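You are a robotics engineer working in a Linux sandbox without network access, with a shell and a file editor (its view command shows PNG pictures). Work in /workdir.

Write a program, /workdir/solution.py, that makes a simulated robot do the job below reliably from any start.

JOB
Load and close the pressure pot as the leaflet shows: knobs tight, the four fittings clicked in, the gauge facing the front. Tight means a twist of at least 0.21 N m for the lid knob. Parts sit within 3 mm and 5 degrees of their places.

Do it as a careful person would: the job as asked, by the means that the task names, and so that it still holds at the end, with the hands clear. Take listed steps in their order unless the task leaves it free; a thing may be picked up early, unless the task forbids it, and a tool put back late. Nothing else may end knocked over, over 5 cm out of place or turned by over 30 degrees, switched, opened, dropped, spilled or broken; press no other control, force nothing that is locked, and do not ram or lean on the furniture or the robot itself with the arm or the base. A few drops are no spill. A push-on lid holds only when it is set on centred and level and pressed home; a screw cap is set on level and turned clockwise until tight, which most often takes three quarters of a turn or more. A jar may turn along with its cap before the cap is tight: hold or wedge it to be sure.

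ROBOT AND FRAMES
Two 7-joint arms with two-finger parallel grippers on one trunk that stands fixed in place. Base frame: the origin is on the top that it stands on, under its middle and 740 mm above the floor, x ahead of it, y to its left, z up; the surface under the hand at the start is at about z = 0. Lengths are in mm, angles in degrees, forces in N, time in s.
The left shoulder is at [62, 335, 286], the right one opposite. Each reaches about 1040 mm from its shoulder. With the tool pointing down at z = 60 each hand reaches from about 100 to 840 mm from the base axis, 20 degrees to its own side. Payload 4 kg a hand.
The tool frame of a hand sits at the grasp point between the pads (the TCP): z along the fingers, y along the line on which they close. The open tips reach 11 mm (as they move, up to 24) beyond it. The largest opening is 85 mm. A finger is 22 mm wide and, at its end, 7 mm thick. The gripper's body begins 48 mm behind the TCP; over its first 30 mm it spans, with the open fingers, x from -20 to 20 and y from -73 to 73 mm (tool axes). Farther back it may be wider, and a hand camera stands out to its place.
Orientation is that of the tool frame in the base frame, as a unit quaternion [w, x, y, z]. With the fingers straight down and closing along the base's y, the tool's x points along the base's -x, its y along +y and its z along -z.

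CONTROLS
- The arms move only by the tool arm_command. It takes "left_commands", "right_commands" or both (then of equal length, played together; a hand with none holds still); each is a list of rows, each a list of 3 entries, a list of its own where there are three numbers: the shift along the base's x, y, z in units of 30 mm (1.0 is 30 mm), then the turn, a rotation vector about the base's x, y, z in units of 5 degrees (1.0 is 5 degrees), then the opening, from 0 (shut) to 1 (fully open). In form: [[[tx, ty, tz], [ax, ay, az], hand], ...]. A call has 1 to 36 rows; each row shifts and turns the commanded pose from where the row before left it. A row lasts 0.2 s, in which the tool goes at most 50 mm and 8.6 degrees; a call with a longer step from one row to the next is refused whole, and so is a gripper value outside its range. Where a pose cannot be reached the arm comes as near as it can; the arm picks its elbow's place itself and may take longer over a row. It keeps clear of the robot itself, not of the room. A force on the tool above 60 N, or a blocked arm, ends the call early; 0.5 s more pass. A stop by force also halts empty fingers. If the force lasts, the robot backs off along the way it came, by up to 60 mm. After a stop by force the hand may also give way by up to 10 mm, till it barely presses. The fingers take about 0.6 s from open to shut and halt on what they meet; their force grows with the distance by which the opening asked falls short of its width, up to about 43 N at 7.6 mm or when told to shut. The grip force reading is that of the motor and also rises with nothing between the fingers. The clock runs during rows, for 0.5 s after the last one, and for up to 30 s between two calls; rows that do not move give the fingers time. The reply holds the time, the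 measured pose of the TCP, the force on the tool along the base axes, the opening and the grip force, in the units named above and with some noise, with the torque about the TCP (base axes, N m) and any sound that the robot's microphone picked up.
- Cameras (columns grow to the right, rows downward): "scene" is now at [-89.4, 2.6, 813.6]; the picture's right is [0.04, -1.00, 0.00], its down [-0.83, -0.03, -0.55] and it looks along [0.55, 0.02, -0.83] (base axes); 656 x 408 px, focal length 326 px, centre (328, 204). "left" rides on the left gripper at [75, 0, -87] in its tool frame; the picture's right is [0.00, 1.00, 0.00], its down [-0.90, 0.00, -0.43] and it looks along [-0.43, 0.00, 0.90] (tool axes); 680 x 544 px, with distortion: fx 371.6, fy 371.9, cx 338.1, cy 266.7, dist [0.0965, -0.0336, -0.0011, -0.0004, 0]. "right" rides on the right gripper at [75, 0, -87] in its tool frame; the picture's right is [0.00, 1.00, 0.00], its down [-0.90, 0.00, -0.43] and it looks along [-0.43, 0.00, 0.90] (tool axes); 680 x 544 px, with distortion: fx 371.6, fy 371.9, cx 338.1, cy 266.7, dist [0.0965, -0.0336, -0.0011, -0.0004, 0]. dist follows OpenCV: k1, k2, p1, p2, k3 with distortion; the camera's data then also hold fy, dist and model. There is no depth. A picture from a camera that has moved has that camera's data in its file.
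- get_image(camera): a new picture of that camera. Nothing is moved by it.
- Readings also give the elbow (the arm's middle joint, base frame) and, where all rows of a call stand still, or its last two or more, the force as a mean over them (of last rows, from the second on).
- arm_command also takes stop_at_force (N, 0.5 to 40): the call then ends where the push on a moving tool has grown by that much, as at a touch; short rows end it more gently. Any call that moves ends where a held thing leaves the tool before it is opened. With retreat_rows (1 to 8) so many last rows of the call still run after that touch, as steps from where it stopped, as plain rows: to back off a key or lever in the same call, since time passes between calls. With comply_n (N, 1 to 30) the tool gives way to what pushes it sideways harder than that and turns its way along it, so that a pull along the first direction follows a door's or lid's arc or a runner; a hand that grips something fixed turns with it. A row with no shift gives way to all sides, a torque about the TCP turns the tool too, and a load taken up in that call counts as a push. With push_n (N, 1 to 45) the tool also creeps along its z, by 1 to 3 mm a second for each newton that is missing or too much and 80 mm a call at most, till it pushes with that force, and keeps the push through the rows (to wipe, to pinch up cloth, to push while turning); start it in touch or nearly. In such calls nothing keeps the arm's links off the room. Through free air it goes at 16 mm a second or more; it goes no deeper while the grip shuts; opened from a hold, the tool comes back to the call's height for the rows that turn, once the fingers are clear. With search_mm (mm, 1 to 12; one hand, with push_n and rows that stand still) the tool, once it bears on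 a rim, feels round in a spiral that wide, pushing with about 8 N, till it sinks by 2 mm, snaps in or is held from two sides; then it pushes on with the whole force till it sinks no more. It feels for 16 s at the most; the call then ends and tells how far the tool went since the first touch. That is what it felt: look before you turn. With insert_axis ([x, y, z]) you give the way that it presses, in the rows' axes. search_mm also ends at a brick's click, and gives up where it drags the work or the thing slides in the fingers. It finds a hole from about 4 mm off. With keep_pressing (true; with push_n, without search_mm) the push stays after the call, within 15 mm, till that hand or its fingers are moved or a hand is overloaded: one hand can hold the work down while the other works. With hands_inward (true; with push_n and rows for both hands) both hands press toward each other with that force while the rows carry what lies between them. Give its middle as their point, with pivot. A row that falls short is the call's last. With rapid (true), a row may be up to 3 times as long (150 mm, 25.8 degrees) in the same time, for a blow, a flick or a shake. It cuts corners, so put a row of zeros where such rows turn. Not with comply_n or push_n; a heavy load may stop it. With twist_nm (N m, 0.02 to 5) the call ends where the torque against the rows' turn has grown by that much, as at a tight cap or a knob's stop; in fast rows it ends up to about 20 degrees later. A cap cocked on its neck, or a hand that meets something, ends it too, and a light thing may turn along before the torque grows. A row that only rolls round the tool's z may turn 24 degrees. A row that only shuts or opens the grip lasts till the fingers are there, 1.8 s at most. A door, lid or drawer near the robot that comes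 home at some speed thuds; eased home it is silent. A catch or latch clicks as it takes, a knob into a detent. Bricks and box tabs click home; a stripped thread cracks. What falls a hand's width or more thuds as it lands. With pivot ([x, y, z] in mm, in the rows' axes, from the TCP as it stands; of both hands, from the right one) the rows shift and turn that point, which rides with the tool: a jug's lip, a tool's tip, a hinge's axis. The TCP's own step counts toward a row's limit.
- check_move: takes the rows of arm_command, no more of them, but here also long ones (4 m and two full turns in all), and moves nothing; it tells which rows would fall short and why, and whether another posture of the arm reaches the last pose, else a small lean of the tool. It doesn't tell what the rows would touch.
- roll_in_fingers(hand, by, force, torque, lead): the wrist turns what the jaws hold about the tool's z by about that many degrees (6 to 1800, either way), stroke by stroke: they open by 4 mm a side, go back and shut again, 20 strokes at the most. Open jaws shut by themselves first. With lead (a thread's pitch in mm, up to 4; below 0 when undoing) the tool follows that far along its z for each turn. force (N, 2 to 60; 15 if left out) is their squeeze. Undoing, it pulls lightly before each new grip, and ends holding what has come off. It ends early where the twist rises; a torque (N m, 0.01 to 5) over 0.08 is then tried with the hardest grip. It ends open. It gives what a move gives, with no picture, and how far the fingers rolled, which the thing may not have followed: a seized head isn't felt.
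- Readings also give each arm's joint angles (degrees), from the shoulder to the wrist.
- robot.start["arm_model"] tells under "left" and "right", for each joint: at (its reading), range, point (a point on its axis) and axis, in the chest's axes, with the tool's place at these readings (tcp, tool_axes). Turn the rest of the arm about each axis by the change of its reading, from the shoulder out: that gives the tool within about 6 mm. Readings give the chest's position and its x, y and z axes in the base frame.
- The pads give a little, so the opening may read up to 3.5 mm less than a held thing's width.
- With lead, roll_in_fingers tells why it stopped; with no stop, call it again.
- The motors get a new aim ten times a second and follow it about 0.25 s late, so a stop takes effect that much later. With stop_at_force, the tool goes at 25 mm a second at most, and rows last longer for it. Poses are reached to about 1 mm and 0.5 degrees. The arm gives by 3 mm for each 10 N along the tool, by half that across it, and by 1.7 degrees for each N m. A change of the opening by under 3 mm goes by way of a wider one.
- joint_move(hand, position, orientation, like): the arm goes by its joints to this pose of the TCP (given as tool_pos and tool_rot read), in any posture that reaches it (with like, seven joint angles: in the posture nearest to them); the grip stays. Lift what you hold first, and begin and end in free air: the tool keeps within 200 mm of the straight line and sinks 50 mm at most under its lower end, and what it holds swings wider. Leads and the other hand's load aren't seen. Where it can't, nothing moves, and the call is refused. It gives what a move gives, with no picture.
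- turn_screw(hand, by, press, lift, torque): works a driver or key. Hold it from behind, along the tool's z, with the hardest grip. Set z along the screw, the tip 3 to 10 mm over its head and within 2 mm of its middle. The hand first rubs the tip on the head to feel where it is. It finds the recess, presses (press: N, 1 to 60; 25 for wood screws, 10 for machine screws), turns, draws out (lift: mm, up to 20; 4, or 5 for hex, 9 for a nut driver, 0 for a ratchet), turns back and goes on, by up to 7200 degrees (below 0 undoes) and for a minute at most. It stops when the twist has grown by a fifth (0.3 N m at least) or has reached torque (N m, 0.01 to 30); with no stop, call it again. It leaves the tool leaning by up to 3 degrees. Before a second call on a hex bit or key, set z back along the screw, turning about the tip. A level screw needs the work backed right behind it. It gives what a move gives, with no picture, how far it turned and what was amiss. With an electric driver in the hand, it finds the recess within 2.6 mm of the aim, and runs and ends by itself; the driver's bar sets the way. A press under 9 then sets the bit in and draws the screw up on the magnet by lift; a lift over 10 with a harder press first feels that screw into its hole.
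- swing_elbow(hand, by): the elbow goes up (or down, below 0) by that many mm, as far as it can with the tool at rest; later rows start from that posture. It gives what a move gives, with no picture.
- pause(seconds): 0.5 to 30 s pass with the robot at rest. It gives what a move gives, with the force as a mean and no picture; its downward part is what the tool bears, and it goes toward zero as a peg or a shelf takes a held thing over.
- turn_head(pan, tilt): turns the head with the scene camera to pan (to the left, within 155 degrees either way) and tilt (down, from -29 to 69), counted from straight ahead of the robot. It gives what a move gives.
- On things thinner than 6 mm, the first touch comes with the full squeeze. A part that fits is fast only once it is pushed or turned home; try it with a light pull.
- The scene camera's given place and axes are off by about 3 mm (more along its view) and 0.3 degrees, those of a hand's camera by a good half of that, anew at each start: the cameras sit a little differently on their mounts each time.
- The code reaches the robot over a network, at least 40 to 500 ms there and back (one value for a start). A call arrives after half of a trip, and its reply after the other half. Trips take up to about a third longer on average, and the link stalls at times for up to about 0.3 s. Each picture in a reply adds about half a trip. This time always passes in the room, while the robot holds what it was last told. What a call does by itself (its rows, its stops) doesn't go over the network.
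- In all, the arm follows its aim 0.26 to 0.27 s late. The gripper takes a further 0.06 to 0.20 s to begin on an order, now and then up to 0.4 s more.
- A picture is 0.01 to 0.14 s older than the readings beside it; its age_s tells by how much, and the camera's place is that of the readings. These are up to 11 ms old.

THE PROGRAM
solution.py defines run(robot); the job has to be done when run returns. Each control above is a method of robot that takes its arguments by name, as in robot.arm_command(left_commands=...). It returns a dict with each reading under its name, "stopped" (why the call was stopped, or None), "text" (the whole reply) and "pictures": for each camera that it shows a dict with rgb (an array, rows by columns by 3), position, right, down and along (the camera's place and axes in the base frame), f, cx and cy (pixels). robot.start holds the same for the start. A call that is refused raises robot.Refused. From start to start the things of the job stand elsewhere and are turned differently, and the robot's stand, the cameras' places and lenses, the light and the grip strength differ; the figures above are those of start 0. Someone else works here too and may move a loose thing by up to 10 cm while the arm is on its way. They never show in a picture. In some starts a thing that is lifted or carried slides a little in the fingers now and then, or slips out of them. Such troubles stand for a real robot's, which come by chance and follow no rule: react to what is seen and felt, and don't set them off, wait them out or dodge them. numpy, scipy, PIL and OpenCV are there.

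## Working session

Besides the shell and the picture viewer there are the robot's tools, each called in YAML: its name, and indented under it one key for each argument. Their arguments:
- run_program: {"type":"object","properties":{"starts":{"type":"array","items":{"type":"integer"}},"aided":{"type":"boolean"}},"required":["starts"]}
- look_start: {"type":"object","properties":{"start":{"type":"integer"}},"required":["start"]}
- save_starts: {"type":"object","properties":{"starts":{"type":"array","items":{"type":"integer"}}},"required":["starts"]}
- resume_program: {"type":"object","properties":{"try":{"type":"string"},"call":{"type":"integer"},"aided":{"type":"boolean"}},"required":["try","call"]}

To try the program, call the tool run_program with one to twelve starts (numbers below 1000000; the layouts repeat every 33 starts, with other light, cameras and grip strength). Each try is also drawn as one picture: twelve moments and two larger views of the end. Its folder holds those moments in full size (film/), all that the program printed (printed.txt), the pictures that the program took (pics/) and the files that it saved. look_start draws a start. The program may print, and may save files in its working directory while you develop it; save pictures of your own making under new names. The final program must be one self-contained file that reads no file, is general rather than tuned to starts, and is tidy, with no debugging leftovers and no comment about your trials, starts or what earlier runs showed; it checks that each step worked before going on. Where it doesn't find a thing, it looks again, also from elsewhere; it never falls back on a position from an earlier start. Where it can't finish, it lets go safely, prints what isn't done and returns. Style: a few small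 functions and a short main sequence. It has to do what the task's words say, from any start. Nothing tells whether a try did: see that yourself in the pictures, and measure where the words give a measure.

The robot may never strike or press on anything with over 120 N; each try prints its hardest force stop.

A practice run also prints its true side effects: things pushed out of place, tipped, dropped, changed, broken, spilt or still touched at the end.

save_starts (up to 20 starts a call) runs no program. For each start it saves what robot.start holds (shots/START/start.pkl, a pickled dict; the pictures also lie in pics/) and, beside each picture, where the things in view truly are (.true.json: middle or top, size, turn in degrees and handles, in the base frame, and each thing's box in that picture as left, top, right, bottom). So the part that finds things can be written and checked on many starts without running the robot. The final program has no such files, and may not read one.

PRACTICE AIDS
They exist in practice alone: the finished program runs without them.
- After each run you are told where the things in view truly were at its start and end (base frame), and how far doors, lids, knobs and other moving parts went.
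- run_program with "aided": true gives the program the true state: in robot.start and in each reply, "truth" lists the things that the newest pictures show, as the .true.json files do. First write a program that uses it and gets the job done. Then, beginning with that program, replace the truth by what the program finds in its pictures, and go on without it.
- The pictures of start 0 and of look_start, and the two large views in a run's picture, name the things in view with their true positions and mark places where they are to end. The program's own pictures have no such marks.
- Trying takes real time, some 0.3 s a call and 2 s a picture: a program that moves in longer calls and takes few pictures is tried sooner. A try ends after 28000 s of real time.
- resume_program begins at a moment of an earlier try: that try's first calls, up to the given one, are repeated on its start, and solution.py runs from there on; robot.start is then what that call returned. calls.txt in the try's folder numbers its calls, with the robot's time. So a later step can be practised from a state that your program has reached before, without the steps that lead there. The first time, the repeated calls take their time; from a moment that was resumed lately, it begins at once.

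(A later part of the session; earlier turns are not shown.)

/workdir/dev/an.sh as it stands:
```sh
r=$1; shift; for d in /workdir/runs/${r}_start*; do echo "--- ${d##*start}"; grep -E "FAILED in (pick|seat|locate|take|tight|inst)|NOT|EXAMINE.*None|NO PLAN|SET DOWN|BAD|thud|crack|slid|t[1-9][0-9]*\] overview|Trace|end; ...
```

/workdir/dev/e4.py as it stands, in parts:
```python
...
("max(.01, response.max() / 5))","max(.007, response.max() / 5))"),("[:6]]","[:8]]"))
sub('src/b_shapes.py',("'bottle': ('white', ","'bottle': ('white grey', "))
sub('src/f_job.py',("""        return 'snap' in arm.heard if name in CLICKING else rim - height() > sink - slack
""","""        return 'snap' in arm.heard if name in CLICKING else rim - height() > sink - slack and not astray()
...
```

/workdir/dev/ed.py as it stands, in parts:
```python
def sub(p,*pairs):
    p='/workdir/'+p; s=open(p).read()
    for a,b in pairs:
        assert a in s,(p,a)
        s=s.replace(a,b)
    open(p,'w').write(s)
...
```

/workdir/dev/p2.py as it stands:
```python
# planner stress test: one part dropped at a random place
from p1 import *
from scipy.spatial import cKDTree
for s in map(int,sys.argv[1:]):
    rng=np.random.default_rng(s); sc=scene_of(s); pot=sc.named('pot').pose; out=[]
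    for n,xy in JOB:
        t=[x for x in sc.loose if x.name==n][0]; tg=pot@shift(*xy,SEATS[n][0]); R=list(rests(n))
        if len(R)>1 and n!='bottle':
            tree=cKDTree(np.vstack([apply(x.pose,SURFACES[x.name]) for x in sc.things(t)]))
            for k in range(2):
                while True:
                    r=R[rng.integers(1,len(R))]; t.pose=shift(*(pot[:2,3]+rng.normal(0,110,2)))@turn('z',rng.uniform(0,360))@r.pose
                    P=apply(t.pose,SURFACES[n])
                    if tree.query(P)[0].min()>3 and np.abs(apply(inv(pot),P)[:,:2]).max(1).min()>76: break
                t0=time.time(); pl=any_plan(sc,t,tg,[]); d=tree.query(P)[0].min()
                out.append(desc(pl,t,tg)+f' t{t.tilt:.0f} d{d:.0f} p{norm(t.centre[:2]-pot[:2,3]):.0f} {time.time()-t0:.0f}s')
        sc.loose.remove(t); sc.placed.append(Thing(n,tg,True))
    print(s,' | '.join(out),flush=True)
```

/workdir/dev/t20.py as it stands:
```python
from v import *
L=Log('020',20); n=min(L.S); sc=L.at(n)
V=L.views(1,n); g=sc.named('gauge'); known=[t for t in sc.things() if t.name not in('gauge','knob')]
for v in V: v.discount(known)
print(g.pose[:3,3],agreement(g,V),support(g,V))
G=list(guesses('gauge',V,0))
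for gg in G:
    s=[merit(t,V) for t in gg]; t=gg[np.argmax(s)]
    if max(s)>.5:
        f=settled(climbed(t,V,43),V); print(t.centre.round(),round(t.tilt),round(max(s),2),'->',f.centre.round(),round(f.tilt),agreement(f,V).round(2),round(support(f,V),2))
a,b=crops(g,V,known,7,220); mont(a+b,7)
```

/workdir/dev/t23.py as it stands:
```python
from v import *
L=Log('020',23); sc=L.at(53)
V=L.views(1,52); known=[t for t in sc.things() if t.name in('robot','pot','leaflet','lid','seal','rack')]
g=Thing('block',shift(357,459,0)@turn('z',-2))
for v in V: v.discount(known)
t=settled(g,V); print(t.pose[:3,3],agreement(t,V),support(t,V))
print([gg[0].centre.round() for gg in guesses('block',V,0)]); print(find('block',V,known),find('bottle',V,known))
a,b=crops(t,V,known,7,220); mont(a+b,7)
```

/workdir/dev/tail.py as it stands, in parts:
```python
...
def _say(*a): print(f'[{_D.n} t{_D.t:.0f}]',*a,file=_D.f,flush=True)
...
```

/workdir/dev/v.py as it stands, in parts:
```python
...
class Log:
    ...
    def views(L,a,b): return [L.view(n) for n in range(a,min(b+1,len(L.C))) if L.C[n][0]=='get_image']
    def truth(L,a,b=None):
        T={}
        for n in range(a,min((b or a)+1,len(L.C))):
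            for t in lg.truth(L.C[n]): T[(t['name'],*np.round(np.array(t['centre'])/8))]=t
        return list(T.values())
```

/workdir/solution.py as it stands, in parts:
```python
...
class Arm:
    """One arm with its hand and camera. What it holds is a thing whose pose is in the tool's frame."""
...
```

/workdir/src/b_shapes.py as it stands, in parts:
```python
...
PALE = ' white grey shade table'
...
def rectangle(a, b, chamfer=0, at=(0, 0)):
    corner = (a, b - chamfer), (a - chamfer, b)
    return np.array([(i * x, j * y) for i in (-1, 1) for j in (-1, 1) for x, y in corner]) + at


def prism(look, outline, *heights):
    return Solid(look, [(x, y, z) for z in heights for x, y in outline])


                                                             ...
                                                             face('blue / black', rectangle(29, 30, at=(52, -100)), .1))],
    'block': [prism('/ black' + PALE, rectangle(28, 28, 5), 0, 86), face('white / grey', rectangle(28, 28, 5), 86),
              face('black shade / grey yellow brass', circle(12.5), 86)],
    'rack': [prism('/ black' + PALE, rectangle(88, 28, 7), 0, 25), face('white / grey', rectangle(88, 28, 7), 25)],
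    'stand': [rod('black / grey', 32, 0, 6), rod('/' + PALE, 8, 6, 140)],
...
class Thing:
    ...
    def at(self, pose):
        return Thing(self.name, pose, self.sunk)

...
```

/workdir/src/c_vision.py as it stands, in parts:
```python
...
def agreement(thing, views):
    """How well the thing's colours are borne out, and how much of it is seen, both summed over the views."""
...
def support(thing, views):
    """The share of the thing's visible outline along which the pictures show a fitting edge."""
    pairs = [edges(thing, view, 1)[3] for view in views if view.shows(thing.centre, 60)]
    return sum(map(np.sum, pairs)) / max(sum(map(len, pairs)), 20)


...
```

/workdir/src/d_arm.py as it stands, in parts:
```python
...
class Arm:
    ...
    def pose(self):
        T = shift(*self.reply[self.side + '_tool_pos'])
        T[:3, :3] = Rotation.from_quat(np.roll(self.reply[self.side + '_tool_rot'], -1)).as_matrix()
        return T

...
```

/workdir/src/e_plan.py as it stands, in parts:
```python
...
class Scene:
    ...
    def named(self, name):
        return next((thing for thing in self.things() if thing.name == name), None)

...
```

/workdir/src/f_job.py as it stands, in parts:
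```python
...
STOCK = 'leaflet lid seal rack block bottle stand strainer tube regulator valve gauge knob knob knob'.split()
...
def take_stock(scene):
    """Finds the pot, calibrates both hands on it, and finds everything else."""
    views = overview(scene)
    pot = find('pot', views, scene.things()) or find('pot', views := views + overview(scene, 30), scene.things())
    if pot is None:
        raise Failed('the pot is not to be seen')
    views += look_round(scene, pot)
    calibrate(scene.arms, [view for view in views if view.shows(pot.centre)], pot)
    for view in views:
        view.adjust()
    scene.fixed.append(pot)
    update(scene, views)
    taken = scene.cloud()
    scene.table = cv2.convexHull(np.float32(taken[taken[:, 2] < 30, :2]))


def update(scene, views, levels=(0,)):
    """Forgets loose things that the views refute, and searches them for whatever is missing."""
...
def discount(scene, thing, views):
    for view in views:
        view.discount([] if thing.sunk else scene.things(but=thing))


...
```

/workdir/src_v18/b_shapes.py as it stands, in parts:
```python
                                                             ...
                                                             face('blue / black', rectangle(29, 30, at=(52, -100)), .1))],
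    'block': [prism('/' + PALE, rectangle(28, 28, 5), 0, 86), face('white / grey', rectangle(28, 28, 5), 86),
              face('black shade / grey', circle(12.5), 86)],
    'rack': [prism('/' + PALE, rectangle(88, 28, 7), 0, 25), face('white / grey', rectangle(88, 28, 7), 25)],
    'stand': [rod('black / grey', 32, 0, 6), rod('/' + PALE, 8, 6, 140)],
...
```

```bash
cd /workdir/dev; cp v.png v2.png; cat >> t20.py <<'E'
print([(t.name,t.pose[:3,3].round()) for t in known]); print([(t['name'],t['centre']) for t in L.truth(1,n) if 'gauge' in t['name']])
E
python3 t20.py | tail -2;  sed -n '/===== gauge/,$p' ../runs/020_start20/trace.txt | head -3; grep stock ../runs/020_start20/trace.txt; cat >> t23.py <<'E'
for v in V:
    a=agreement(t,[v])
    if a[1]>.2: print(v.n,a.round(2))
E
python3 t23.py | tail -8
```

```text
[('robot', array([0., 0., 0.])), ('pot', array([420., -30.,   0.])), ('leaflet', array([ 552., -306.,    0.])), ('lid', array([ 233., -303.,    6.])), ('seal', array([301., 172.,  12.])), ('rack', array([ 409., -215.,   -0.])), ('block', array([340., 305.,  -0.])), ('bottle', array([473., 104.,   0.])), ('stand', array([486., 242.,   0.])), ('strainer', array([500., 342.,  -0.])), ('tube', array([485., 242.,  12.])), ('regulator', array([ 199., -180.,   -0.])), ('valve', array([ 315., -107.,   -0.]))]
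[('pressure gauge', [396.0, -155.0, 47.0])]
[604 t1423] ===== gauge
[620 t1476] EXAMINE gauge@[ 395 -155   45] t0/0 err[-0.5 -0.4 -1.8] y0 4 views -> gauge@[ 395 -155   46] t0/0 err[-1.1  0.1 -0.7] y-2
[620 t1476] located gauge@[ 395 -155   46] t0/0 err[-1.1  0.1 -0.7] y-2 [0.78 1.7 0.88]
[51 t119] stock pot [420.  -30.1   0. ] -0.0 [array([-1.5, -0.3,  2.4,  0.1,  0.2,  0.2]), array([-0.8,  1.6, -0.9, -0. ,  0.1,  0.2])] n 15 
       [  0. ,   0. ,   1. ,   0. ],
       [  0. ,   0. ,   0. ,   1. ]]), sunk=False)
4 [0.3 1. ]
8 [0. 1.]
12 [0.7 1. ]
23 [-0.2  0.9]
28 [-0.1  1. ]
52 [-0.1  1. ]
```

View /workdir/dev/v2.png

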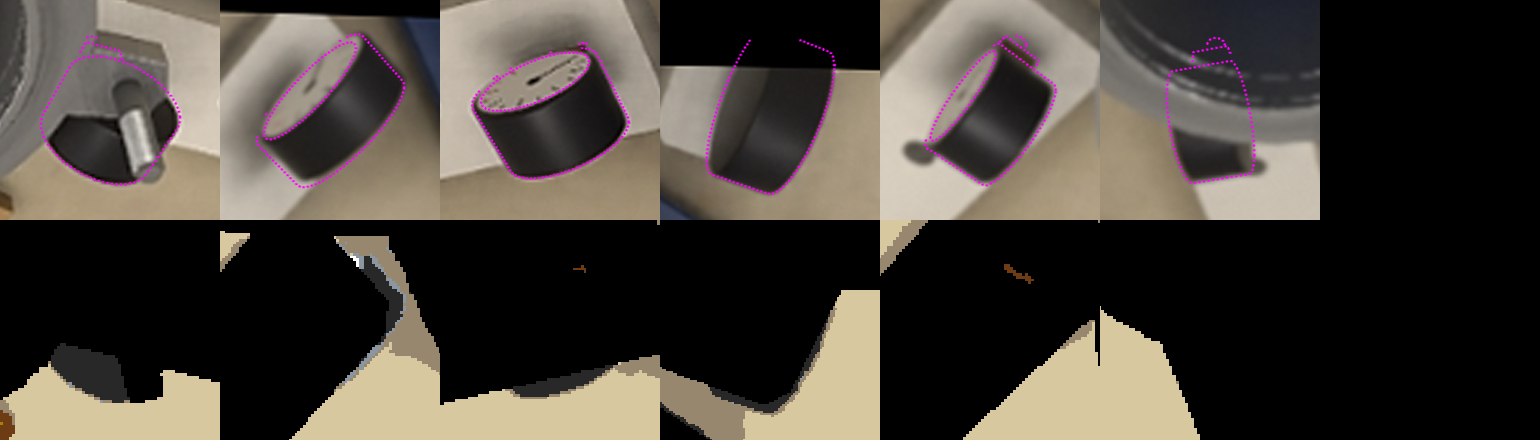

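```bash
cd /workdir/dev; python3 - <<'E'
from ed import *
sub('src/b_shapes.py',("prism('/ black' + PALE, rectangle(88","prism('/' + PALE, rectangle(88"),("prism('/ black' + PALE, rectangle(28","prism('/' + PALE, rectangle(28"))
sub('src/f_job.py',("""    update(scene, views)
    taken =""","""    update(scene, views)
    update(scene, views)
    taken ="""))
E
cat > t23.py <<'E'
from v import *
for s in (23,20):
    L=Log('020',s); n=min(L.S); sc=L.at(n); V=L.views(1,n); sc.loose=[]
    for k in range(2):
        t0=time.time(); update(sc,V); print(s,len(sc.loose),[n for n in set(STOCK) if not sc.named(n)],time.time()-t0)
    for n in ('block','gauge'):
        if t:=sc.named(n): discount(sc,t,V); print(n,agreement(t,V),support(t,V))
E
python3 t23.py; cat build.sh
```

```text
23 14 ['block'] 52.37176442146301
23 15 [] 4.94851016998291
block [2.1 5.1] 0.8788990825688074
gauge [4.9 8.1] 0.7668028600612871
20 15 [] 66.8777060508728
20 15 [] 3.6565165519714355
block [4.7 6.5] 0.9643153526970955
gauge [5.4 5.7] 0.9568475452196382
cd /workdir; cat src/[a-f]_*.py > solution.py; [ "$1" = final ] || cat dev/tail.py >> solution.py; python3 -c "import solution" && wc -l solution.py
```

```bash
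cd /workdir/dev; python3 - <<'E'
from ed import *
sub('src/f_job.py',("""    update(scene, views)
    update(scene, views)
""","""    for _ in range(2):  # what is known after the first round no longer confuses the search for its neighbours
        update(scene, views)
"""))
E
cat > inject.py <<'E'


# ======== practice harness: lets go of parts on purpose to exercise the recovery
class _I: left=None; rng=None; todo=set(); k=0
_call=Arm.call
def _icall(self,control,**a):
    r=_call(self,control,**a)
    if self.held and _I.left is not None:
        _I.left-=1
        if _I.left<0:
            _I.left=None; _say('INJECT drop',self.held.name,self.pose[:3,3].round())
            self.robot.arm_command(**{self.side+'_commands':[[[0,0,0],[0,0,0],min(1,(self.width+14)/85)]]+[[[0,0,0],[0,0,0],min(1,(self.width+14)/85)]]*3})
            _call(self,self.robot.arm_command,**{self.side+'_commands':[[[0,0,0],[0,0,0],0]]})
    return r
Arm.call=_icall
_inst=install
def install(sc,n,*a):
    if _I.rng is None:
        _I.rng=np.random.default_rng(int(abs(sc.named('pot').pose[0,3])*1e4)); _I.todo=set(_I.rng.choice(11,NDROP,replace=False))
    _I.left=int(_I.rng.integers(0,5)) if _I.k in _I.todo else None; _I.k+=1
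    try: _inst(sc,n,*a)
    finally: _I.left=None
_seat=seat
def seat(*a):
    _I.left=None; return _seat(*a)
def tighten_knobs(sc): pass
NDROP=4
E
cat > build.sh <<'E'
cd /workdir; cat src/[a-f]_*.py > solution.py; [ "$1" = final ] || cat dev/tail.py >> solution.py; [ "$1" = drop ] && cat dev/inject.py >> solution.py; python3 -c "import solution" && wc -l solution.py
E
bash build.sh drop; sed -i 's/|thud|/|INJECT|/' an.sh
(bash all.sh p2.py > p2d.txt 2>&1 &)
```

```text
1411 solution.py
```

run_program:
  starts: [40,33,34,35,36,37,38,39,41,42,43,44]
  aided: true

```text
start 40: the program ran to its end; ended at 1403 s after 420 calls; force stops 0; side effects: none; picture: runs/021_start40/film.png
truly, at the start (base frame, mm): sealant bottle middle [143.0, -95.0, 57.0], turned -11.0 degrees; neck strainer middle [407.0, 152.0, 48.0], turned -73.0 degrees; lid seal middle [285.0, -91.0, 16.0], turned -12.0 degrees; pot lid middle [727.0, -148.0, 31.0], turned -136.0 degrees; lid knob middle [504.0, -16.0, 12.0], turned -169.0 degrees; lid knob middle [479.0, -103.0, 12.0], turned 2.0 degrees; lid knob middle [567.0, -59.0, 12.0], turned -42.0 degrees; dip tube middle [244.0, 102.0, 90.0], turned 31.0 degrees; pressure gauge middle [581.0, 55.0, 34.0], turned -105.0 degrees; safety valve middle [485.0, 155.0, 24.0], turned -142.0 degrees; air regulator middle [668.0, 218.0, 26.0], turned -105.0 degrees; tube stand middle [244.0, 102.0, 70.0], turned 31.0 degrees; seal rest middle [285.0, -91.0, 6.0], turned -12.0 degrees; strainer rack middle [145.0, -10.0, 43.0], turned 0.0 degrees
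truly, at the end (base frame, mm): sealant bottle middle [481.0, 70.0, 65.0], turned 41.0 degrees; neck strainer middle [407.0, 152.0, 48.0], turned -73.0 degrees; lid seal middle [285.0, -91.0, 16.0], turned -12.0 degrees; pot lid middle [727.0, -148.0, 31.0], turned -136.0 degrees; lid knob middle [504.0, -16.0, 12.0], turned -169.0 degrees; lid knob middle [479.0, -103.0, 12.0], turned 2.0 degrees; lid knob middle [567.0, -59.0, 12.0], turned -42.0 degrees; dip tube middle [244.0, 102.0, 90.0], turned 31.0 degrees; pressure gauge middle [581.0, 55.0, 34.0], turned -105.0 degrees; safety valve middle [485.0, 155.0, 24.0], turned -142.0 degrees; air regulator middle [668.0, 218.0, 26.0], turned -105.0 degrees
the bottle slipped out of the fingers; trying again
the bottle is not to be seen; trying again
the bottle is not to be seen; trying again
the bottle is not to be seen; trying again
the bottle is not to be seen; trying again
the bottle is not to be seen; trying again
the bottle is not to be seen; trying again
the bottle is not to be seen; trying again
the bottle is not to be seen; trying again
the bottle is not to be seen; trying again
the bottle is not to be seen; trying again
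the bottle is not to be seen; trying again
Stopped: the bottle could not be put in. Not done: bottle, strainer, seal, lid, knob, knob, knob, tightening the knobs, tube, regulator, valve, gauge

start 33: the program ran to its end; ended at 2587 s after 966 calls; force stops 0; side effects: none; picture: runs/021_start33/film.png
truly, at the start (base frame, mm): sealant bottle middle [627.0, 276.0, 57.0], turned 41.0 degrees; neck strainer middle [353.0, 336.0, 50.0], turned 161.0 degrees; lid seal middle [281.0, 193.0, 16.0], turned -90.0 degrees; pot lid middle [294.0, -287.0, 31.0], turned 178.0 degrees; lid knob middle [255.0, 85.0, 12.0], turned 12.0 degrees; lid knob middle [333.0, -107.0, 12.0], turned 6.0 degrees; lid knob middle [297.0, -28.0, 12.0], turned -56.0 degrees; dip tube middle [456.0, 200.0, 90.0], turned -58.0 degrees; pressure gauge middle [515.0, -150.0, 34.0], turned 129.0 degrees; safety valve middle [536.0, 44.0, 24.0], turned 148.0 degrees; air regulator middle [565.0, -288.0, 26.0], turned -20.0 degrees; tube stand middle [456.0, 200.0, 70.0], turned -58.0 degrees; strainer rack middle [396.0, 315.0, 43.0], turned -78.0 degrees; fittings rack middle [485.0, -270.0, 13.0], turned -90.0 degrees; seal rest middle [281.0, 193.0, 6.0], turned -90.0 degrees; lid rest middle [331.0, -274.0, 6.0], turned -120.0 degrees
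truly, at the end (base frame, mm): pot lid middle [407.0, -31.0, 154.0], turned -90.0 degrees; lid knob middle [447.0, 43.0, 159.0], turned -30.0 degrees; lid knob middle [342.0, -30.0, 159.0], turned -30.0 degrees; lid knob middle [447.0, -103.0, 159.0], turned 150.0 degrees; dip tube middle [419.0, -31.0, 123.0], turned 121.0 degrees; pressure gauge middle [460.0, -31.0, 179.0], turned -90.0 degrees; safety valve middle [396.0, -64.0, 169.0], turned -150.0 degrees; air regulator middle [396.0, 2.0, 171.0], turned 3.0 degrees; strainer rack middle [396.0, 315.0, 43.0], turned -78.0 degrees
the seal slipped out of the fingers; trying again
the seal is not to be seen; trying again
the seal is not to be seen; trying again
the seal is not to be seen; trying again
the seal is not to be seen; trying again
the seal is not to be seen; trying again
the fingers did not close on the knob; trying again
the tube slipped out of the fingers; trying again
the tube is not to be seen; trying again
the regulator slipped out of the fingers; trying again
the valve slipped out of the fingers; trying again
the valve slipped out of the fingers; trying again
the valve has moved; trying again
the gauge slipped out of the fingers; trying again

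start 34: the program ran to its end; ended at 2442 s after 669 calls; force stops 0; side effects: none; picture: runs/021_start34/film.png
truly, at the start (base frame, mm): sealant bottle middle [569.0, 335.0, 57.0], turned 175.0 degrees; neck strainer middle [477.0, 203.0, 48.0], turned -151.0 degrees; lid seal middle [339.0, 249.0, 16.0], turned -76.0 degrees; pot lid middle [296.0, -197.0, 30.0], turned 61.0 degrees; lid knob middle [333.0, 123.0, 12.0], turned -104.0 degrees; lid knob middle [267.0, 130.0, 12.0], turned -115.0 degrees; lid knob middle [237.0, 40.0, 12.0], turned 73.0 degrees; dip tube middle [429.0, 407.0, 90.0], turned -70.0 degrees; pressure gauge middle [432.0, -43.0, 34.0], turned 157.0 degrees; safety valve middle [335.0, 45.0, 24.0], turned -158.0 degrees; air regulator middle [542.0, -246.0, 26.0], turned -177.0 degrees; seal rest middle [339.0, 249.0, 6.0], turned -76.0 degrees; strainer rack middle [340.0, 405.0, 43.0], turned -90.0 degrees; tube stand middle [429.0, 407.0, 70.0], turned -70.0 degrees; lid rest middle [309.0, -152.0, 6.0], turned -111.0 degrees; fittings rack middle [485.0, -170.0, 13.0], turned -90.0 degrees
truly, at the end (base frame, mm): sealant bottle middle [420.0, 71.0, 65.0], turned 140.0 degrees; neck strainer middle [419.0, 70.0, 86.0], turned -140.0 degrees; lid seal middle [339.0, 249.0, 16.0], turned -76.0 degrees; pot lid middle [296.0, -197.0, 30.0], turned 61.0 degrees; lid knob middle [333.0, 123.0, 12.0], turned -104.0 degrees; lid knob middle [267.0, 130.0, 12.0], turned -115.0 degrees; lid knob middle [237.0, 40.0, 12.0], turned 73.0 degrees; dip tube middle [429.0, 407.0, 90.0], turned -70.0 degrees; pressure gauge middle [432.0, -43.0, 34.0], turned 157.0 degrees; safety valve middle [335.0, 45.0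, 24.0], turned -158.0 degrees; air regulator middle [542.0, -246.0, 26.0], turned -177.0 degrees; strainer rack middle [340.0, 405.0, 43.0], turned -90.0 degrees; tube stand middle [429.0, 407.0, 70.0], turned -70.0 degrees
the bottle slipped out of the fingers; trying again
the bottle is not to be seen; trying again
the bottle is not to be seen; trying again
the bottle is not to be seen; trying again
the bottle is not to be seen; trying again
the bottle is not to be seen; trying again
the bottle is not to be seen; trying again
the strainer slipped out of the fingers; trying again
the strainer is not to be seen; trying again
the strainer is not to be seen; trying again
the strainer is not to be seen; trying again
the strainer is not to be seen; trying again
the strainer is not to be seen; trying again
the strainer is not to be seen; trying again
the strainer is not to be seen; trying again
the strainer is not to be seen; trying again
the strainer is not to be seen; trying again
the strainer is not to be seen; trying again
the strainer is not to be seen; trying again
Stopped: the strainer could not be put in. Not done: strainer, seal, lid, knob, knob, knob, tightening the knobs, tube, regulator, valve, gauge

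start 35: the program ran to its end; ended at 1463 s after 411 calls; force stops 0; side effects: none; picture: runs/021_start35/film.png
truly, at the start (base frame, mm): sealant bottle middle [513.0, 173.0, 57.0], turned -24.0 degrees; neck strainer middle [598.0, 419.0, 48.0], turned 15.0 degrees; lid seal middle [257.0, 270.0, 16.0], turned -117.0 degrees; pot lid middle [196.0, -135.0, 27.0], turned 84.0 degrees; lid knob middle [265.0, 138.0, 12.0], turned -100.0 degrees; lid knob middle [235.0, 77.0, 12.0], turned -74.0 degrees; lid knob middle [222.0, -5.0, 12.0], turned -102.0 degrees; dip tube middle [485.0, 290.0, 90.0], turned -96.0 degrees; pressure gauge middle [408.0, -93.0, 34.0], turned -130.0 degrees; safety valve middle [351.0, -267.0, 24.0], turned -165.0 degrees; air regulator middle [561.0, -81.0, 26.0], turned -117.0 degrees; strainer rack middle [340.0, 405.0, 43.0], turned -90.0 degrees; tube stand middle [485.0, 290.0, 70.0], turned -96.0 degrees; fittings rack middle [457.0, -185.0, 13.0], turned -73.0 degrees; leaflet middle [699.0, -150.0, 133.0], turned -90.0 degrees; lid rest middle [288.0, -146.0, 6.0], turned -86.0 degrees
truly, at the end (base frame, mm): sealant bottle middle [421.0, 70.0, 65.0], turned -20.0 degrees; neck strainer middle [598.0, 419.0, 48.0], turned 15.0 degrees; lid seal middle [257.0, 270.0, 16.0], turned -117.0 degrees; pot lid middle [196.0, -135.0, 27.0], turned 84.0 degrees; lid knob middle [265.0, 138.0, 12.0], turned -100.0 degrees; lid knob middle [235.0, 77.0, 12.0], turned -74.0 degrees; lid knob middle [222.0, -5.0, 12.0], turned -102.0 degrees; dip tube middle [485.0, 290.0, 90.0], turned -96.0 degrees; pressure gauge middle [408.0, -93.0, 34.0], turned -130.0 degrees; safety valve middle [351.0,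 -267.0, 24.0], turned -165.0 degrees; air regulator middle [561.0, -81.0, 26.0], turned -117.0 degrees; strainer rack middle [340.0, 405.0, 43.0], turned -90.0 degrees
the bottle slipped out of the fingers; trying again
the bottle is not to be seen; trying again
the bottle is not to be seen; trying again
the bottle is not to be seen; trying again
the bottle is not to be seen; trying again
the bottle is not to be seen; trying again
the bottle is not to be seen; trying again
the bottle is not to be seen; trying again
the bottle is not to be seen; trying again
the bottle is not to be seen; trying again
the bottle is not to be seen; trying again
the bottle is not to be seen; trying again
Stopped: the bottle could not be put in. Not done: bottle, strainer, seal, lid, knob, knob, knob, tightening the knobs, tube, regulator, valve, gauge

start 36: the program ran to its end; ended at 2339 s after 910 calls; force stops 0; side effects: none; picture: runs/021_start36/film.png
truly, at the start (base frame, mm): sealant bottle middle [476.0, 87.0, 57.0], turned -30.0 degrees; neck strainer middle [338.0, 45.0, 48.0], turned -90.0 degrees; lid seal middle [294.0, 192.0, 16.0], turned -96.0 degrees; pot lid middle [235.0, -339.0, 28.0], turned 114.0 degrees; lid knob middle [278.0, 75.0, 12.0], turned -58.0 degrees; lid knob middle [287.0, -37.0, 12.0], turned 73.0 degrees; lid knob middle [269.0, -140.0, 12.0], turned -171.0 degrees; dip tube middle [584.0, 186.0, 90.0], turned -120.0 degrees; pressure gauge middle [309.0, -264.0, 15.0], turned -53.0 degrees; safety valve middle [514.0, -59.0, 24.0], turned 34.0 degrees; air regulator middle [507.0, -131.0, 26.0], turned 174.0 degrees; strainer rack middle [340.0, 305.0, 43.0], turned -90.0 degrees; seal rest middle [294.0, 192.0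, 6.0], turned -96.0 degrees; fittings rack middle [490.0, -299.0, 13.0], turned -94.0 degrees; leaflet middle [681.0, -260.0, 133.0], turned -89.0 degrees; lid rest middle [266.0, -269.0, 6.0], turned -89.0 degrees
truly, at the end (base frame, mm): pot lid middle [407.0, -31.0, 154.0], turned -90.0 degrees; lid knob middle [447.0, 43.0, 159.0], turned -30.0 degrees; lid knob middle [447.0, -103.0, 159.0], turned -30.0 degrees; lid knob middle [342.0, -30.0, 159.0], turned 150.0 degrees; dip tube middle [419.0, -31.0, 123.0], turned -44.0 degrees; pressure gauge middle [460.0, -31.0, 179.0], turned -90.0 degrees; safety valve middle [396.0, -64.0, 169.0], turned -73.0 degrees; air regulator middle [396.0, 2.0, 171.0], turned -169.0 degrees; strainer rack middle [340.0, 305.0, 43.0], turned -90.0 degrees
the bottle slipped out of the fingers; trying again
the knob slipped out of the fingers; trying again
the valve slipped out of the fingers; trying again
the valve is not to be seen; trying again
the gauge slipped out of the fingers; trying again
the gauge slipped out of the fingers; trying again
the gauge is not to be seen; trying again

start 37: the program ran to its end; ended at 2146 s after 744 calls; force stops 0; side effects: none; picture: runs/021_start37/film.png
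truly, at the start (base frame, mm): sealant bottle middle [491.0, 406.0, 57.0], turned 165.0 degrees; neck strainer middle [150.0, 374.0, 48.0], turned 39.0 degrees; lid seal middle [308.0, 330.0, 16.0], turned -105.0 degrees; pot lid middle [243.0, -191.0, 27.0], turned -137.0 degrees; lid knob middle [270.0, 147.0, 12.0], turned -78.0 degrees; lid knob middle [344.0, -9.0, 12.0], turned -128.0 degrees; lid knob middle [275.0, 36.0, 12.0], turned -154.0 degrees; dip tube middle [465.0, 313.0, 90.0], turned -111.0 degrees; pressure gauge middle [432.0, -5.0, 34.0], turned -42.0 degrees; safety valve middle [226.0, 11.0, 24.0], turned 84.0 degrees; air regulator middle [508.0, -196.0, 26.0], turned -131.0 degrees; fittings rack middle [435.0, -120.0, 13.0], turned -90.0 degrees; tube stand middle [465.0, 313.0, 70.0], turned -111.0 degrees; lid rest middle [242.0, -98.0, 6.0], turned -82.0 degrees; strainer rack middle [290.0, 455.0, 43.0], turned -90.0 degrees; leaflet middle [649.0, -100.0, 133.0], turned -90.0 degrees
truly, at the end (base frame, mm): lid seal middle [370.0, 121.0, 132.0], turned 16.0 degrees; pot lid middle [358.0, 121.0, 154.0], turned -90.0 degrees; lid knob middle [-47.0, -217.0, 12.0], turned 94.0 degrees; lid knob middle [397.0, 193.0, 159.0], turned 90.0 degrees; lid knob middle [292.0, 120.0, 159.0], turned -30.0 degrees; dip tube middle [465.0, 313.0, 90.0], turned -111.0 degrees; pressure gauge middle [432.0, -5.0, 34.0], turned -42.0 degrees; safety valve middle [226.0, 11.0, 24.0], turned 84.0 degrees; air regulator middle [508.0, -196.0, 26.0], turned -131.0 degrees; strainer rack middle [290.0, 455.0, 43.0], turned -90.0 degrees
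the knob slipped out of the fingers; trying again
the knob is not to be seen; trying again
the knob is not to be seen; trying again
the knob is not to be seen; trying again
the knob is not to be seen; trying again
the knob is not to be seen; trying again
the knob is not to be seen; trying again
the knob is not to be seen; trying again
the knob is not to be seen; trying again
the knob is not to be seen; trying again
the knob is not to be seen; trying again
the knob is not to be seen; trying again
the knob is not to be seen; trying again
Stopped: the knob could not be put in. Not done: knob, tightening the knobs, tube, regulator, valve, gauge

start 38: the program ran to its end; ended at 4882 s after 1490 calls; force stops 0; side effects: none; picture: runs/021_start38/film.png
truly, at the start (base frame, mm): sealant bottle middle [556.0, 253.0, 57.0], turned -48.0 degrees; neck strainer middle [493.0, 572.0, 48.0], turned 155.0 degrees; lid seal middle [228.0, 361.0, 16.0], turned -79.0 degrees; pot lid middle [234.0, -174.0, 25.0], turned -15.0 degrees; lid knob middle [203.0, 171.0, 12.0], turned -87.0 degrees; lid knob middle [330.0, 116.0, 12.0], turned -90.0 degrees; lid knob middle [265.0, 179.0, 12.0], turned 110.0 degrees; dip tube middle [583.0, 428.0, 90.0], turned -113.0 degrees; pressure gauge middle [375.0, 29.0, 34.0], turned 85.0 degrees; safety valve middle [204.0, 36.0, 24.0], turned 132.0 degrees; air regulator middle [395.0, 96.0, 34.0], turned -74.0 degrees; fittings rack middle [426.0, -1.0, 13.0], turned -75.0 degrees; lid rest middle [283.0, -73.0, 6.0], turned -105.0 degrees; strainer rack middle [340.0, 505.0, 43.0], turned -90.0 degrees; leaflet middle [675.0, -95.0, 133.0], turned -88.0 degrees; tube stand middle [583.0, 428.0, 70.0],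 turned -113.0 degrees
truly, at the end (base frame, mm): pot lid middle [407.0, 171.0, 154.0], turned -90.0 degrees; lid knob middle [442.0, -147.0, 12.0], turned -111.0 degrees; lid knob middle [342.0, 170.0, 159.0], turned -90.0 degrees; lid knob middle [447.0, 243.0, 159.0], turned -55.0 degrees; dip tube middle [583.0, 428.0, 90.0], turned -113.0 degrees; pressure gauge middle [375.0, 29.0, 34.0], turned 85.0 degrees; safety valve middle [204.0, 36.0, 24.0], turned 132.0 degrees; air regulator middle [395.0, 96.0, 34.0], turned -74.0 degrees; strainer rack middle [340.0, 505.0, 43.0], turned -90.0 degrees; seal rest middle [228.0, 360.0, 6.0], turned -79.0 degrees
the bottle slipped out of the fingers; trying again
the bottle slipped out of the fingers; trying again
the bottle slipped out of the fingers; trying again
the bottle is not to be seen; trying again
the bottle does not go into its place; trying again
the right arm was held up; trying again
the bottle slipped out of the fingers; trying again
the strainer slipped out of the fingers; trying again
the strainer slipped out of the fingers; trying again
the knob slipped out of the fingers; trying again
the knob does not go into its place; trying again
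the knob does not go into its place; trying again
the knob does not go into its place; trying again
the knob does not go into its place; trying again
the knob does not go into its place; trying again
the knob does not go into its place; trying again
the knob does not go into its place; trying again
the knob does not go into its place; trying again
the knob does not go into its place; trying again
the knob does not go into its place; trying again
the knob slipped out of the fingers; trying again
Stopped: the knob could not be put in. Not done: knob, knob, tightening the knobs, tube, regulator, valve, gauge

start 39: the program ran to its end; ended at 3693 s after 1057 calls; force stops 0; side effects: none; picture: runs/021_start39/film.png
truly, at the start (base frame, mm): sealant bottle middle [155.0, 165.0, 57.0], turned 166.0 degrees; neck strainer middle [309.0, 225.0, 48.0], turned -117.0 degrees; lid seal middle [418.0, 169.0, 16.0], turned -82.0 degrees; pot lid middle [248.0, -354.0, 25.0], turned -108.0 degrees; lid knob middle [290.0, 45.0, 12.0], turned -102.0 degrees; lid knob middle [241.0, -16.0, 12.0], turned -170.0 degrees; lid knob middle [323.0, -100.0, 12.0], turned -57.0 degrees; dip tube middle [475.0, 304.0, 90.0], turned -110.0 degrees; pressure gauge middle [432.0, -203.0, 34.0], turned -121.0 degrees; safety valve middle [550.0, 31.0, 24.0], turned -61.0 degrees; air regulator middle [438.0, -140.0, 26.0], turned -66.0 degrees; fittings rack middle [485.0, -270.0, 13.0], turned -90.0 degrees; leaflet middle [670.0, -312.0, 133.0], turned -93.0 degrees; lid rest middle [277.0, -244.0, 6.0], turned -105.0 degrees; strainer rack middle [340.0, 305.0, 43.0], turned -90.0 degrees; seal rest middle [418.0, 169.0, 6.0], turned -82.0 degrees
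truly, at the end (base frame, mm): pot lid middle [407.0, -31.0, 154.0], turned -90.0 degrees; lid knob middle [219.0, 140.0, 12.0], turned 108.0 degrees; lid knob middle [295.0, -313.0, 14.0], turned 28.0 degrees; lid knob middle [342.0, -30.0, 159.0], turned -178.0 degrees; dip tube middle [475.0, 304.0, 90.0], turned -110.0 degrees; pressure gauge middle [432.0, -203.0, 34.0], turned -121.0 degrees; air regulator middle [438.0, -140.0, 26.0], turned -66.0 degrees; strainer rack middle [340.0, 305.0, 43.0], turned -90.0 degrees
the knob slipped out of the fingers; trying again
the knob does not go into its place; trying again
the knob does not go into its place; trying again
the knob does not go into its place; trying again
the knob does not go into its place; trying again
the knob does not go into its place; trying again
the knob does not go into its place; trying again
the knob does not go into its place; trying again
the knob slipped out of the fingers; trying again
the knob does not go into its place; trying again
the knob does not go into its place; trying again
Stopped: the knob could not be put in. Not done: knob, knob, knob, tightening the knobs, tube, regulator, valve, gauge

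start 41: the program ran to its end; ended at 1457 s after 406 calls; force stops 0; side effects: none; picture: runs/021_start41/film.png
truly, at the start (base frame, mm): sealant bottle middle [443.0, 313.0, 57.0], turned -116.0 degrees; neck strainer middle [547.0, 389.0, 48.0], turned 167.0 degrees; lid seal middle [301.0, 319.0, 16.0], turned -82.0 degrees; pot lid middle [283.0, -134.0, 31.0], turned -171.0 degrees; lid knob middle [192.0, 97.0, 12.0], turned 168.0 degrees; lid knob middle [239.0, 186.0, 12.0], turned -117.0 degrees; lid knob middle [270.0, 16.0, 12.0], turned -117.0 degrees; dip tube middle [459.0, 425.0, 90.0], turned -86.0 degrees; pressure gauge middle [269.0, 59.0, 17.0], turned -144.0 degrees; safety valve middle [557.0, -115.0, 24.0], turned 104.0 degrees; air regulator middle [421.0, -125.0, 12.0], turned -48.0 degrees; strainer rack middle [340.0, 455.0, 43.0], turned -90.0 degrees; seal rest middle [301.0, 319.0, 6.0], turned -82.0 degrees; fittings rack middle [466.0, -59.0, 13.0], turned -76.0 degrees; tube stand middle [459.0, 425.0, 70.0], turned -86.0 degrees; lid rest middle [322.0, -136.0, 6.0], turned -101.0 degrees
truly, at the end (base frame, mm): sealant bottle middle [419.0, 119.0, 65.0], turned -124.0 degrees; neck strainer middle [547.0, 389.0, 48.0], turned 167.0 degrees; lid seal middle [301.0, 319.0, 16.0], turned -82.0 degrees; pot lid middle [283.0, -134.0, 31.0], turned -171.0 degrees; lid knob middle [192.0, 97.0, 12.0], turned 168.0 degrees; lid knob middle [239.0, 186.0, 12.0], turned -117.0 degrees; lid knob middle [270.0, 16.0, 12.0], turned -117.0 degrees; dip tube middle [459.0, 425.0, 90.0], turned -86.0 degrees; pressure gauge middle [269.0, 59.0, 17.0], turned -144.0 degrees; safety valve middle [557.0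, -115.0, 24.0], turned 104.0 degrees; air regulator middle [421.0, -125.0, 12.0], turned -48.0 degrees; strainer rack middle [340.0, 455.0, 43.0], turned -90.0 degrees; tube stand middle [459.0, 425.0, 70.0], turned -86.0 degrees
the bottle slipped out of the fingers; trying again
the bottle is not to be seen; trying again
the bottle is not to be seen; trying again
the bottle is not to be seen; trying again
the bottle is not to be seen; trying again
the bottle is not to be seen; trying again
the bottle is not to be seen; trying again
the bottle is not to be seen; trying again
the bottle is not to be seen; trying again
the bottle is not to be seen; trying again
the bottle is not to be seen; trying again
the bottle is not to be seen; trying again
Stopped: the bottle could not be put in. Not done: bottle, strainer, seal, lid, knob, knob, knob, tightening the knobs, tube, regulator, valve, gauge

start 42: the program ran to its end; ended at 3004 s after 956 calls; force stops 0; side effects: pot knob on the floor; picture: runs/021_start42/film.png
truly, at the start (base frame, mm): sealant bottle middle [489.0, 361.0, 57.0], turned -96.0 degrees; neck strainer middle [569.0, 73.0, 48.0], turned 9.0 degrees; lid seal middle [268.0, 182.0, 16.0], turned -84.0 degrees; pot lid middle [249.0, -276.0, 26.0], turned -89.0 degrees; lid knob middle [211.0, 6.0, 12.0], turned -101.0 degrees; lid knob middle [315.0, 14.0, 12.0], turned 45.0 degrees; lid knob middle [268.0, -58.0, 12.0], turned -105.0 degrees; dip tube middle [441.0, 272.0, 90.0], turned -68.0 degrees; pressure gauge middle [436.0, -145.0, 34.0], turned -26.0 degrees; safety valve middle [415.0, -264.0, 24.0], turned 127.0 degrees; air regulator middle [565.0, -285.0, 26.0], turned -121.0 degrees; fittings rack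 middle [485.0, -270.0, 13.0], turned -90.0 degrees; lid rest middle [324.0, -202.0, 6.0], turned -90.0 degrees; leaflet middle [699.0, -250.0, 133.0], turned -90.0 degrees; strainer rack middle [340.0, 305.0, 43.0], turned -90.0 degrees; seal rest middle [268.0, 182.0, 6.0], turned -84.0 degrees
truly, at the end (base frame, mm): pot lid middle [407.0, -31.0, 154.0], turned -90.0 degrees; lid knob middle [342.0, -30.0, 159.0], turned 150.0 degrees; lid knob middle [447.0, 43.0, 159.0], turned -150.0 degrees; lid knob middle [-613.0, -772.0, -722.0], turned 57.0 degrees; dip tube middle [441.0, 272.0, 90.0], turned -68.0 degrees; pressure gauge middle [436.0, -145.0, 34.0], turned -26.0 degrees; safety valve middle [415.0, -264.0, 24.0], turned 127.0 degrees; air regulator middle [565.0, -285.0, 26.0], turned -121.0 degrees; strainer rack middle [340.0, 305.0, 43.0], turned -90.0 degrees
the seal slipped out of the fingers; trying again
the seal is not to be seen; trying again
the seal is not to be seen; trying again
the seal is not to be seen; trying again
the seal is not to be seen; trying again
the seal is not to be seen; trying again
the lid slipped out of the fingers; trying again
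the knob slipped out of the fingers; trying again
the knob is not to be seen; trying again
the knob is not to be seen; trying again
the knob is not to be seen; trying again
the knob is not to be seen; trying again
the knob is not to be seen; trying again
the knob is not to be seen; trying again
the knob is not to be seen; trying again
the knob is not to be seen; trying again
the knob is not to be seen; trying again
the knob is not to be seen; trying again
the knob is not to be seen; trying again
the knob is not to be seen; trying again
Stopped: the knob could not be put in. Not done: knob, tightening the knobs, tube, regulator, valve, gauge

start 43: the program ran to its end; ended at 1560 s after 459 calls; force stops 0; side effects: none; picture: runs/021_start43/film.png
truly, at the start (base frame, mm): sealant bottle middle [542.0, 294.0, 57.0], turned 30.0 degrees; neck strainer middle [207.0, 125.0, 48.0], turned 165.0 degrees; lid seal middle [407.0, 269.0, 16.0], turned -94.0 degrees; pot lid middle [293.0, -236.0, 31.0], turned 85.0 degrees; lid knob middle [270.0, 220.0, 12.0], turned -102.0 degrees; lid knob middle [299.0, 129.0, 12.0], turned 124.0 degrees; lid knob middle [240.0, -47.0, 12.0], turned -65.0 degrees; dip tube middle [448.0, 390.0, 90.0], turned -94.0 degrees; pressure gauge middle [439.0, -140.0, 34.0], turned 116.0 degrees; safety valve middle [435.0, -213.0, 24.0], turned 172.0 degrees; air regulator middle [507.0, 8.0, 26.0], turned 139.0 degrees; leaflet middle [675.0, -186.0, 133.0], turned -90.0 degrees; fittings rack middle [498.0, -213.0, 13.0], turned -82.0 degrees; lid rest middle [342.0, -195.0, 6.0], turned -88.0 degrees; strainer rack middle [340.0, 405.0, 43.0], turned -90.0 degrees; seal rest middle [407.0, 269.0, 6.0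], turned -94.0 degrees
truly, at the end (base frame, mm): sealant bottle middle [420.0, 68.0, 65.0], turned 27.0 degrees; neck strainer middle [421.0, 67.0, 86.0], turned 133.0 degrees; lid seal middle [407.0, 269.0, 16.0], turned -94.0 degrees; pot lid middle [293.0, -236.0, 31.0], turned 85.0 degrees; lid knob middle [270.0, 220.0, 12.0], turned -102.0 degrees; lid knob middle [299.0, 129.0, 12.0], turned 124.0 degrees; lid knob middle [240.0, -47.0, 12.0], turned -65.0 degrees; dip tube middle [448.0, 390.0, 90.0], turned -94.0 degrees; pressure gauge middle [439.0, -140.0, 34.0], turned 116.0 degrees; safety valve middle [435.0, -213.0, 24.0], turned 172.0 degrees; air regulator middle [507.0, 8.0, 26.0], turned 139.0 degrees; strainer rack middle [340.0, 405.0, 43.0], turned -90.0 degrees; tube stand middle [448.0, 390.0, 70.0], turned -94.0 degrees
the strainer slipped out of the fingers; trying again
the strainer is not to be seen; trying again
the strainer is not to be seen; trying again
the strainer is not to be seen; trying again
the strainer is not to be seen; trying again
the strainer is not to be seen; trying again
the strainer is not to be seen; trying again
the strainer is not to be seen; trying again
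the strainer is not to be seen; trying again
the strainer is not to be seen; trying again
the strainer is not to be seen; trying again
the strainer is not to be seen; trying again
Stopped: the strainer could not be put in. Not done: strainer, seal, lid, knob, knob, knob, tightening the knobs, tube, regulator, valve, gauge

start 44: the program ran to its end; ended at 2197 s after 858 calls; force stops 0; side effects: none; picture: runs/021_start44/film.png
truly, at the start (base frame, mm): sealant bottle middle [463.0, 162.0, 57.0], turned 69.0 degrees; neck strainer middle [117.0, -59.0, 48.0], turned -108.0 degrees; lid seal middle [355.0, -13.0, 16.0], turned 7.0 degrees; pot lid middle [796.0, -214.0, 26.0], turned 96.0 degrees; lid knob middle [424.0, -169.0, 12.0], turned 5.0 degrees; lid knob middle [486.0, -119.0, 12.0], turned -12.0 degrees; lid knob middle [610.0, -106.0, 12.0], turned 14.0 degrees; dip tube middle [317.0, 155.0, 90.0], turned -25.0 degrees; pressure gauge middle [672.0, 65.0, 34.0], turned -151.0 degrees; safety valve middle [647.0, -179.0, 24.0], turned 149.0 degrees; air regulator middle [919.0, 123.0, 26.0], turned -75.0 degrees; tube stand middle [317.0, 155.0, 70.0], turned -25.0 degrees; strainer rack middle [195.0, -60.0, 43.0], turned 0.0 degrees; seal rest middle [355.0, -13.0, 6.0], turned 7.0 degrees
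truly, at the end (base frame, mm): pot lid middle [530.0, 7.0, 154.0], turned 0.0 degrees; lid knob middle [457.0, 47.0, 159.0], turned -121.0 degrees; lid knob middle [603.0, 47.0, 159.0], turned 13.0 degrees; lid knob middle [530.0, -58.0, 159.0], turned 0.0 degrees; dip tube middle [530.0, 19.0, 123.0], turned -103.0 degrees; safety valve middle [647.0, -179.0, 24.0], turned 149.0 degrees; air regulator middle [942.0, 157.0, 13.0], turned -32.0 degrees
the bottle slipped out of the fingers; trying again
the bottle is not to be seen; trying again
the bottle does not go into its place; trying again
the bottle slipped out of the fingers; trying again
the lid slipped out of the fingers; trying again
the knob slipped out of the fingers; trying again
the knob is not to be seen; trying again
the tube slipped out of the fingers; trying again
the regulator slipped out of the fingers; trying again
there is no safe grip on the regulator; trying again
there is no safe grip on the regulator; trying again
there is no safe grip on the regulator; trying again
there is no safe grip on the regulator; trying again
there is no safe grip on the regulator; trying again
there is no safe grip on the regulator; trying again
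there is no safe grip on the regulator; trying again
there is no safe grip on the regulator; trying again
there is no safe grip on the regulator; trying again
there is no safe grip on the regulator; trying again
there is no safe grip on the regulator; trying again
Stopped: the regulator could not be put in. Not done: regulator, valve, gauge
```

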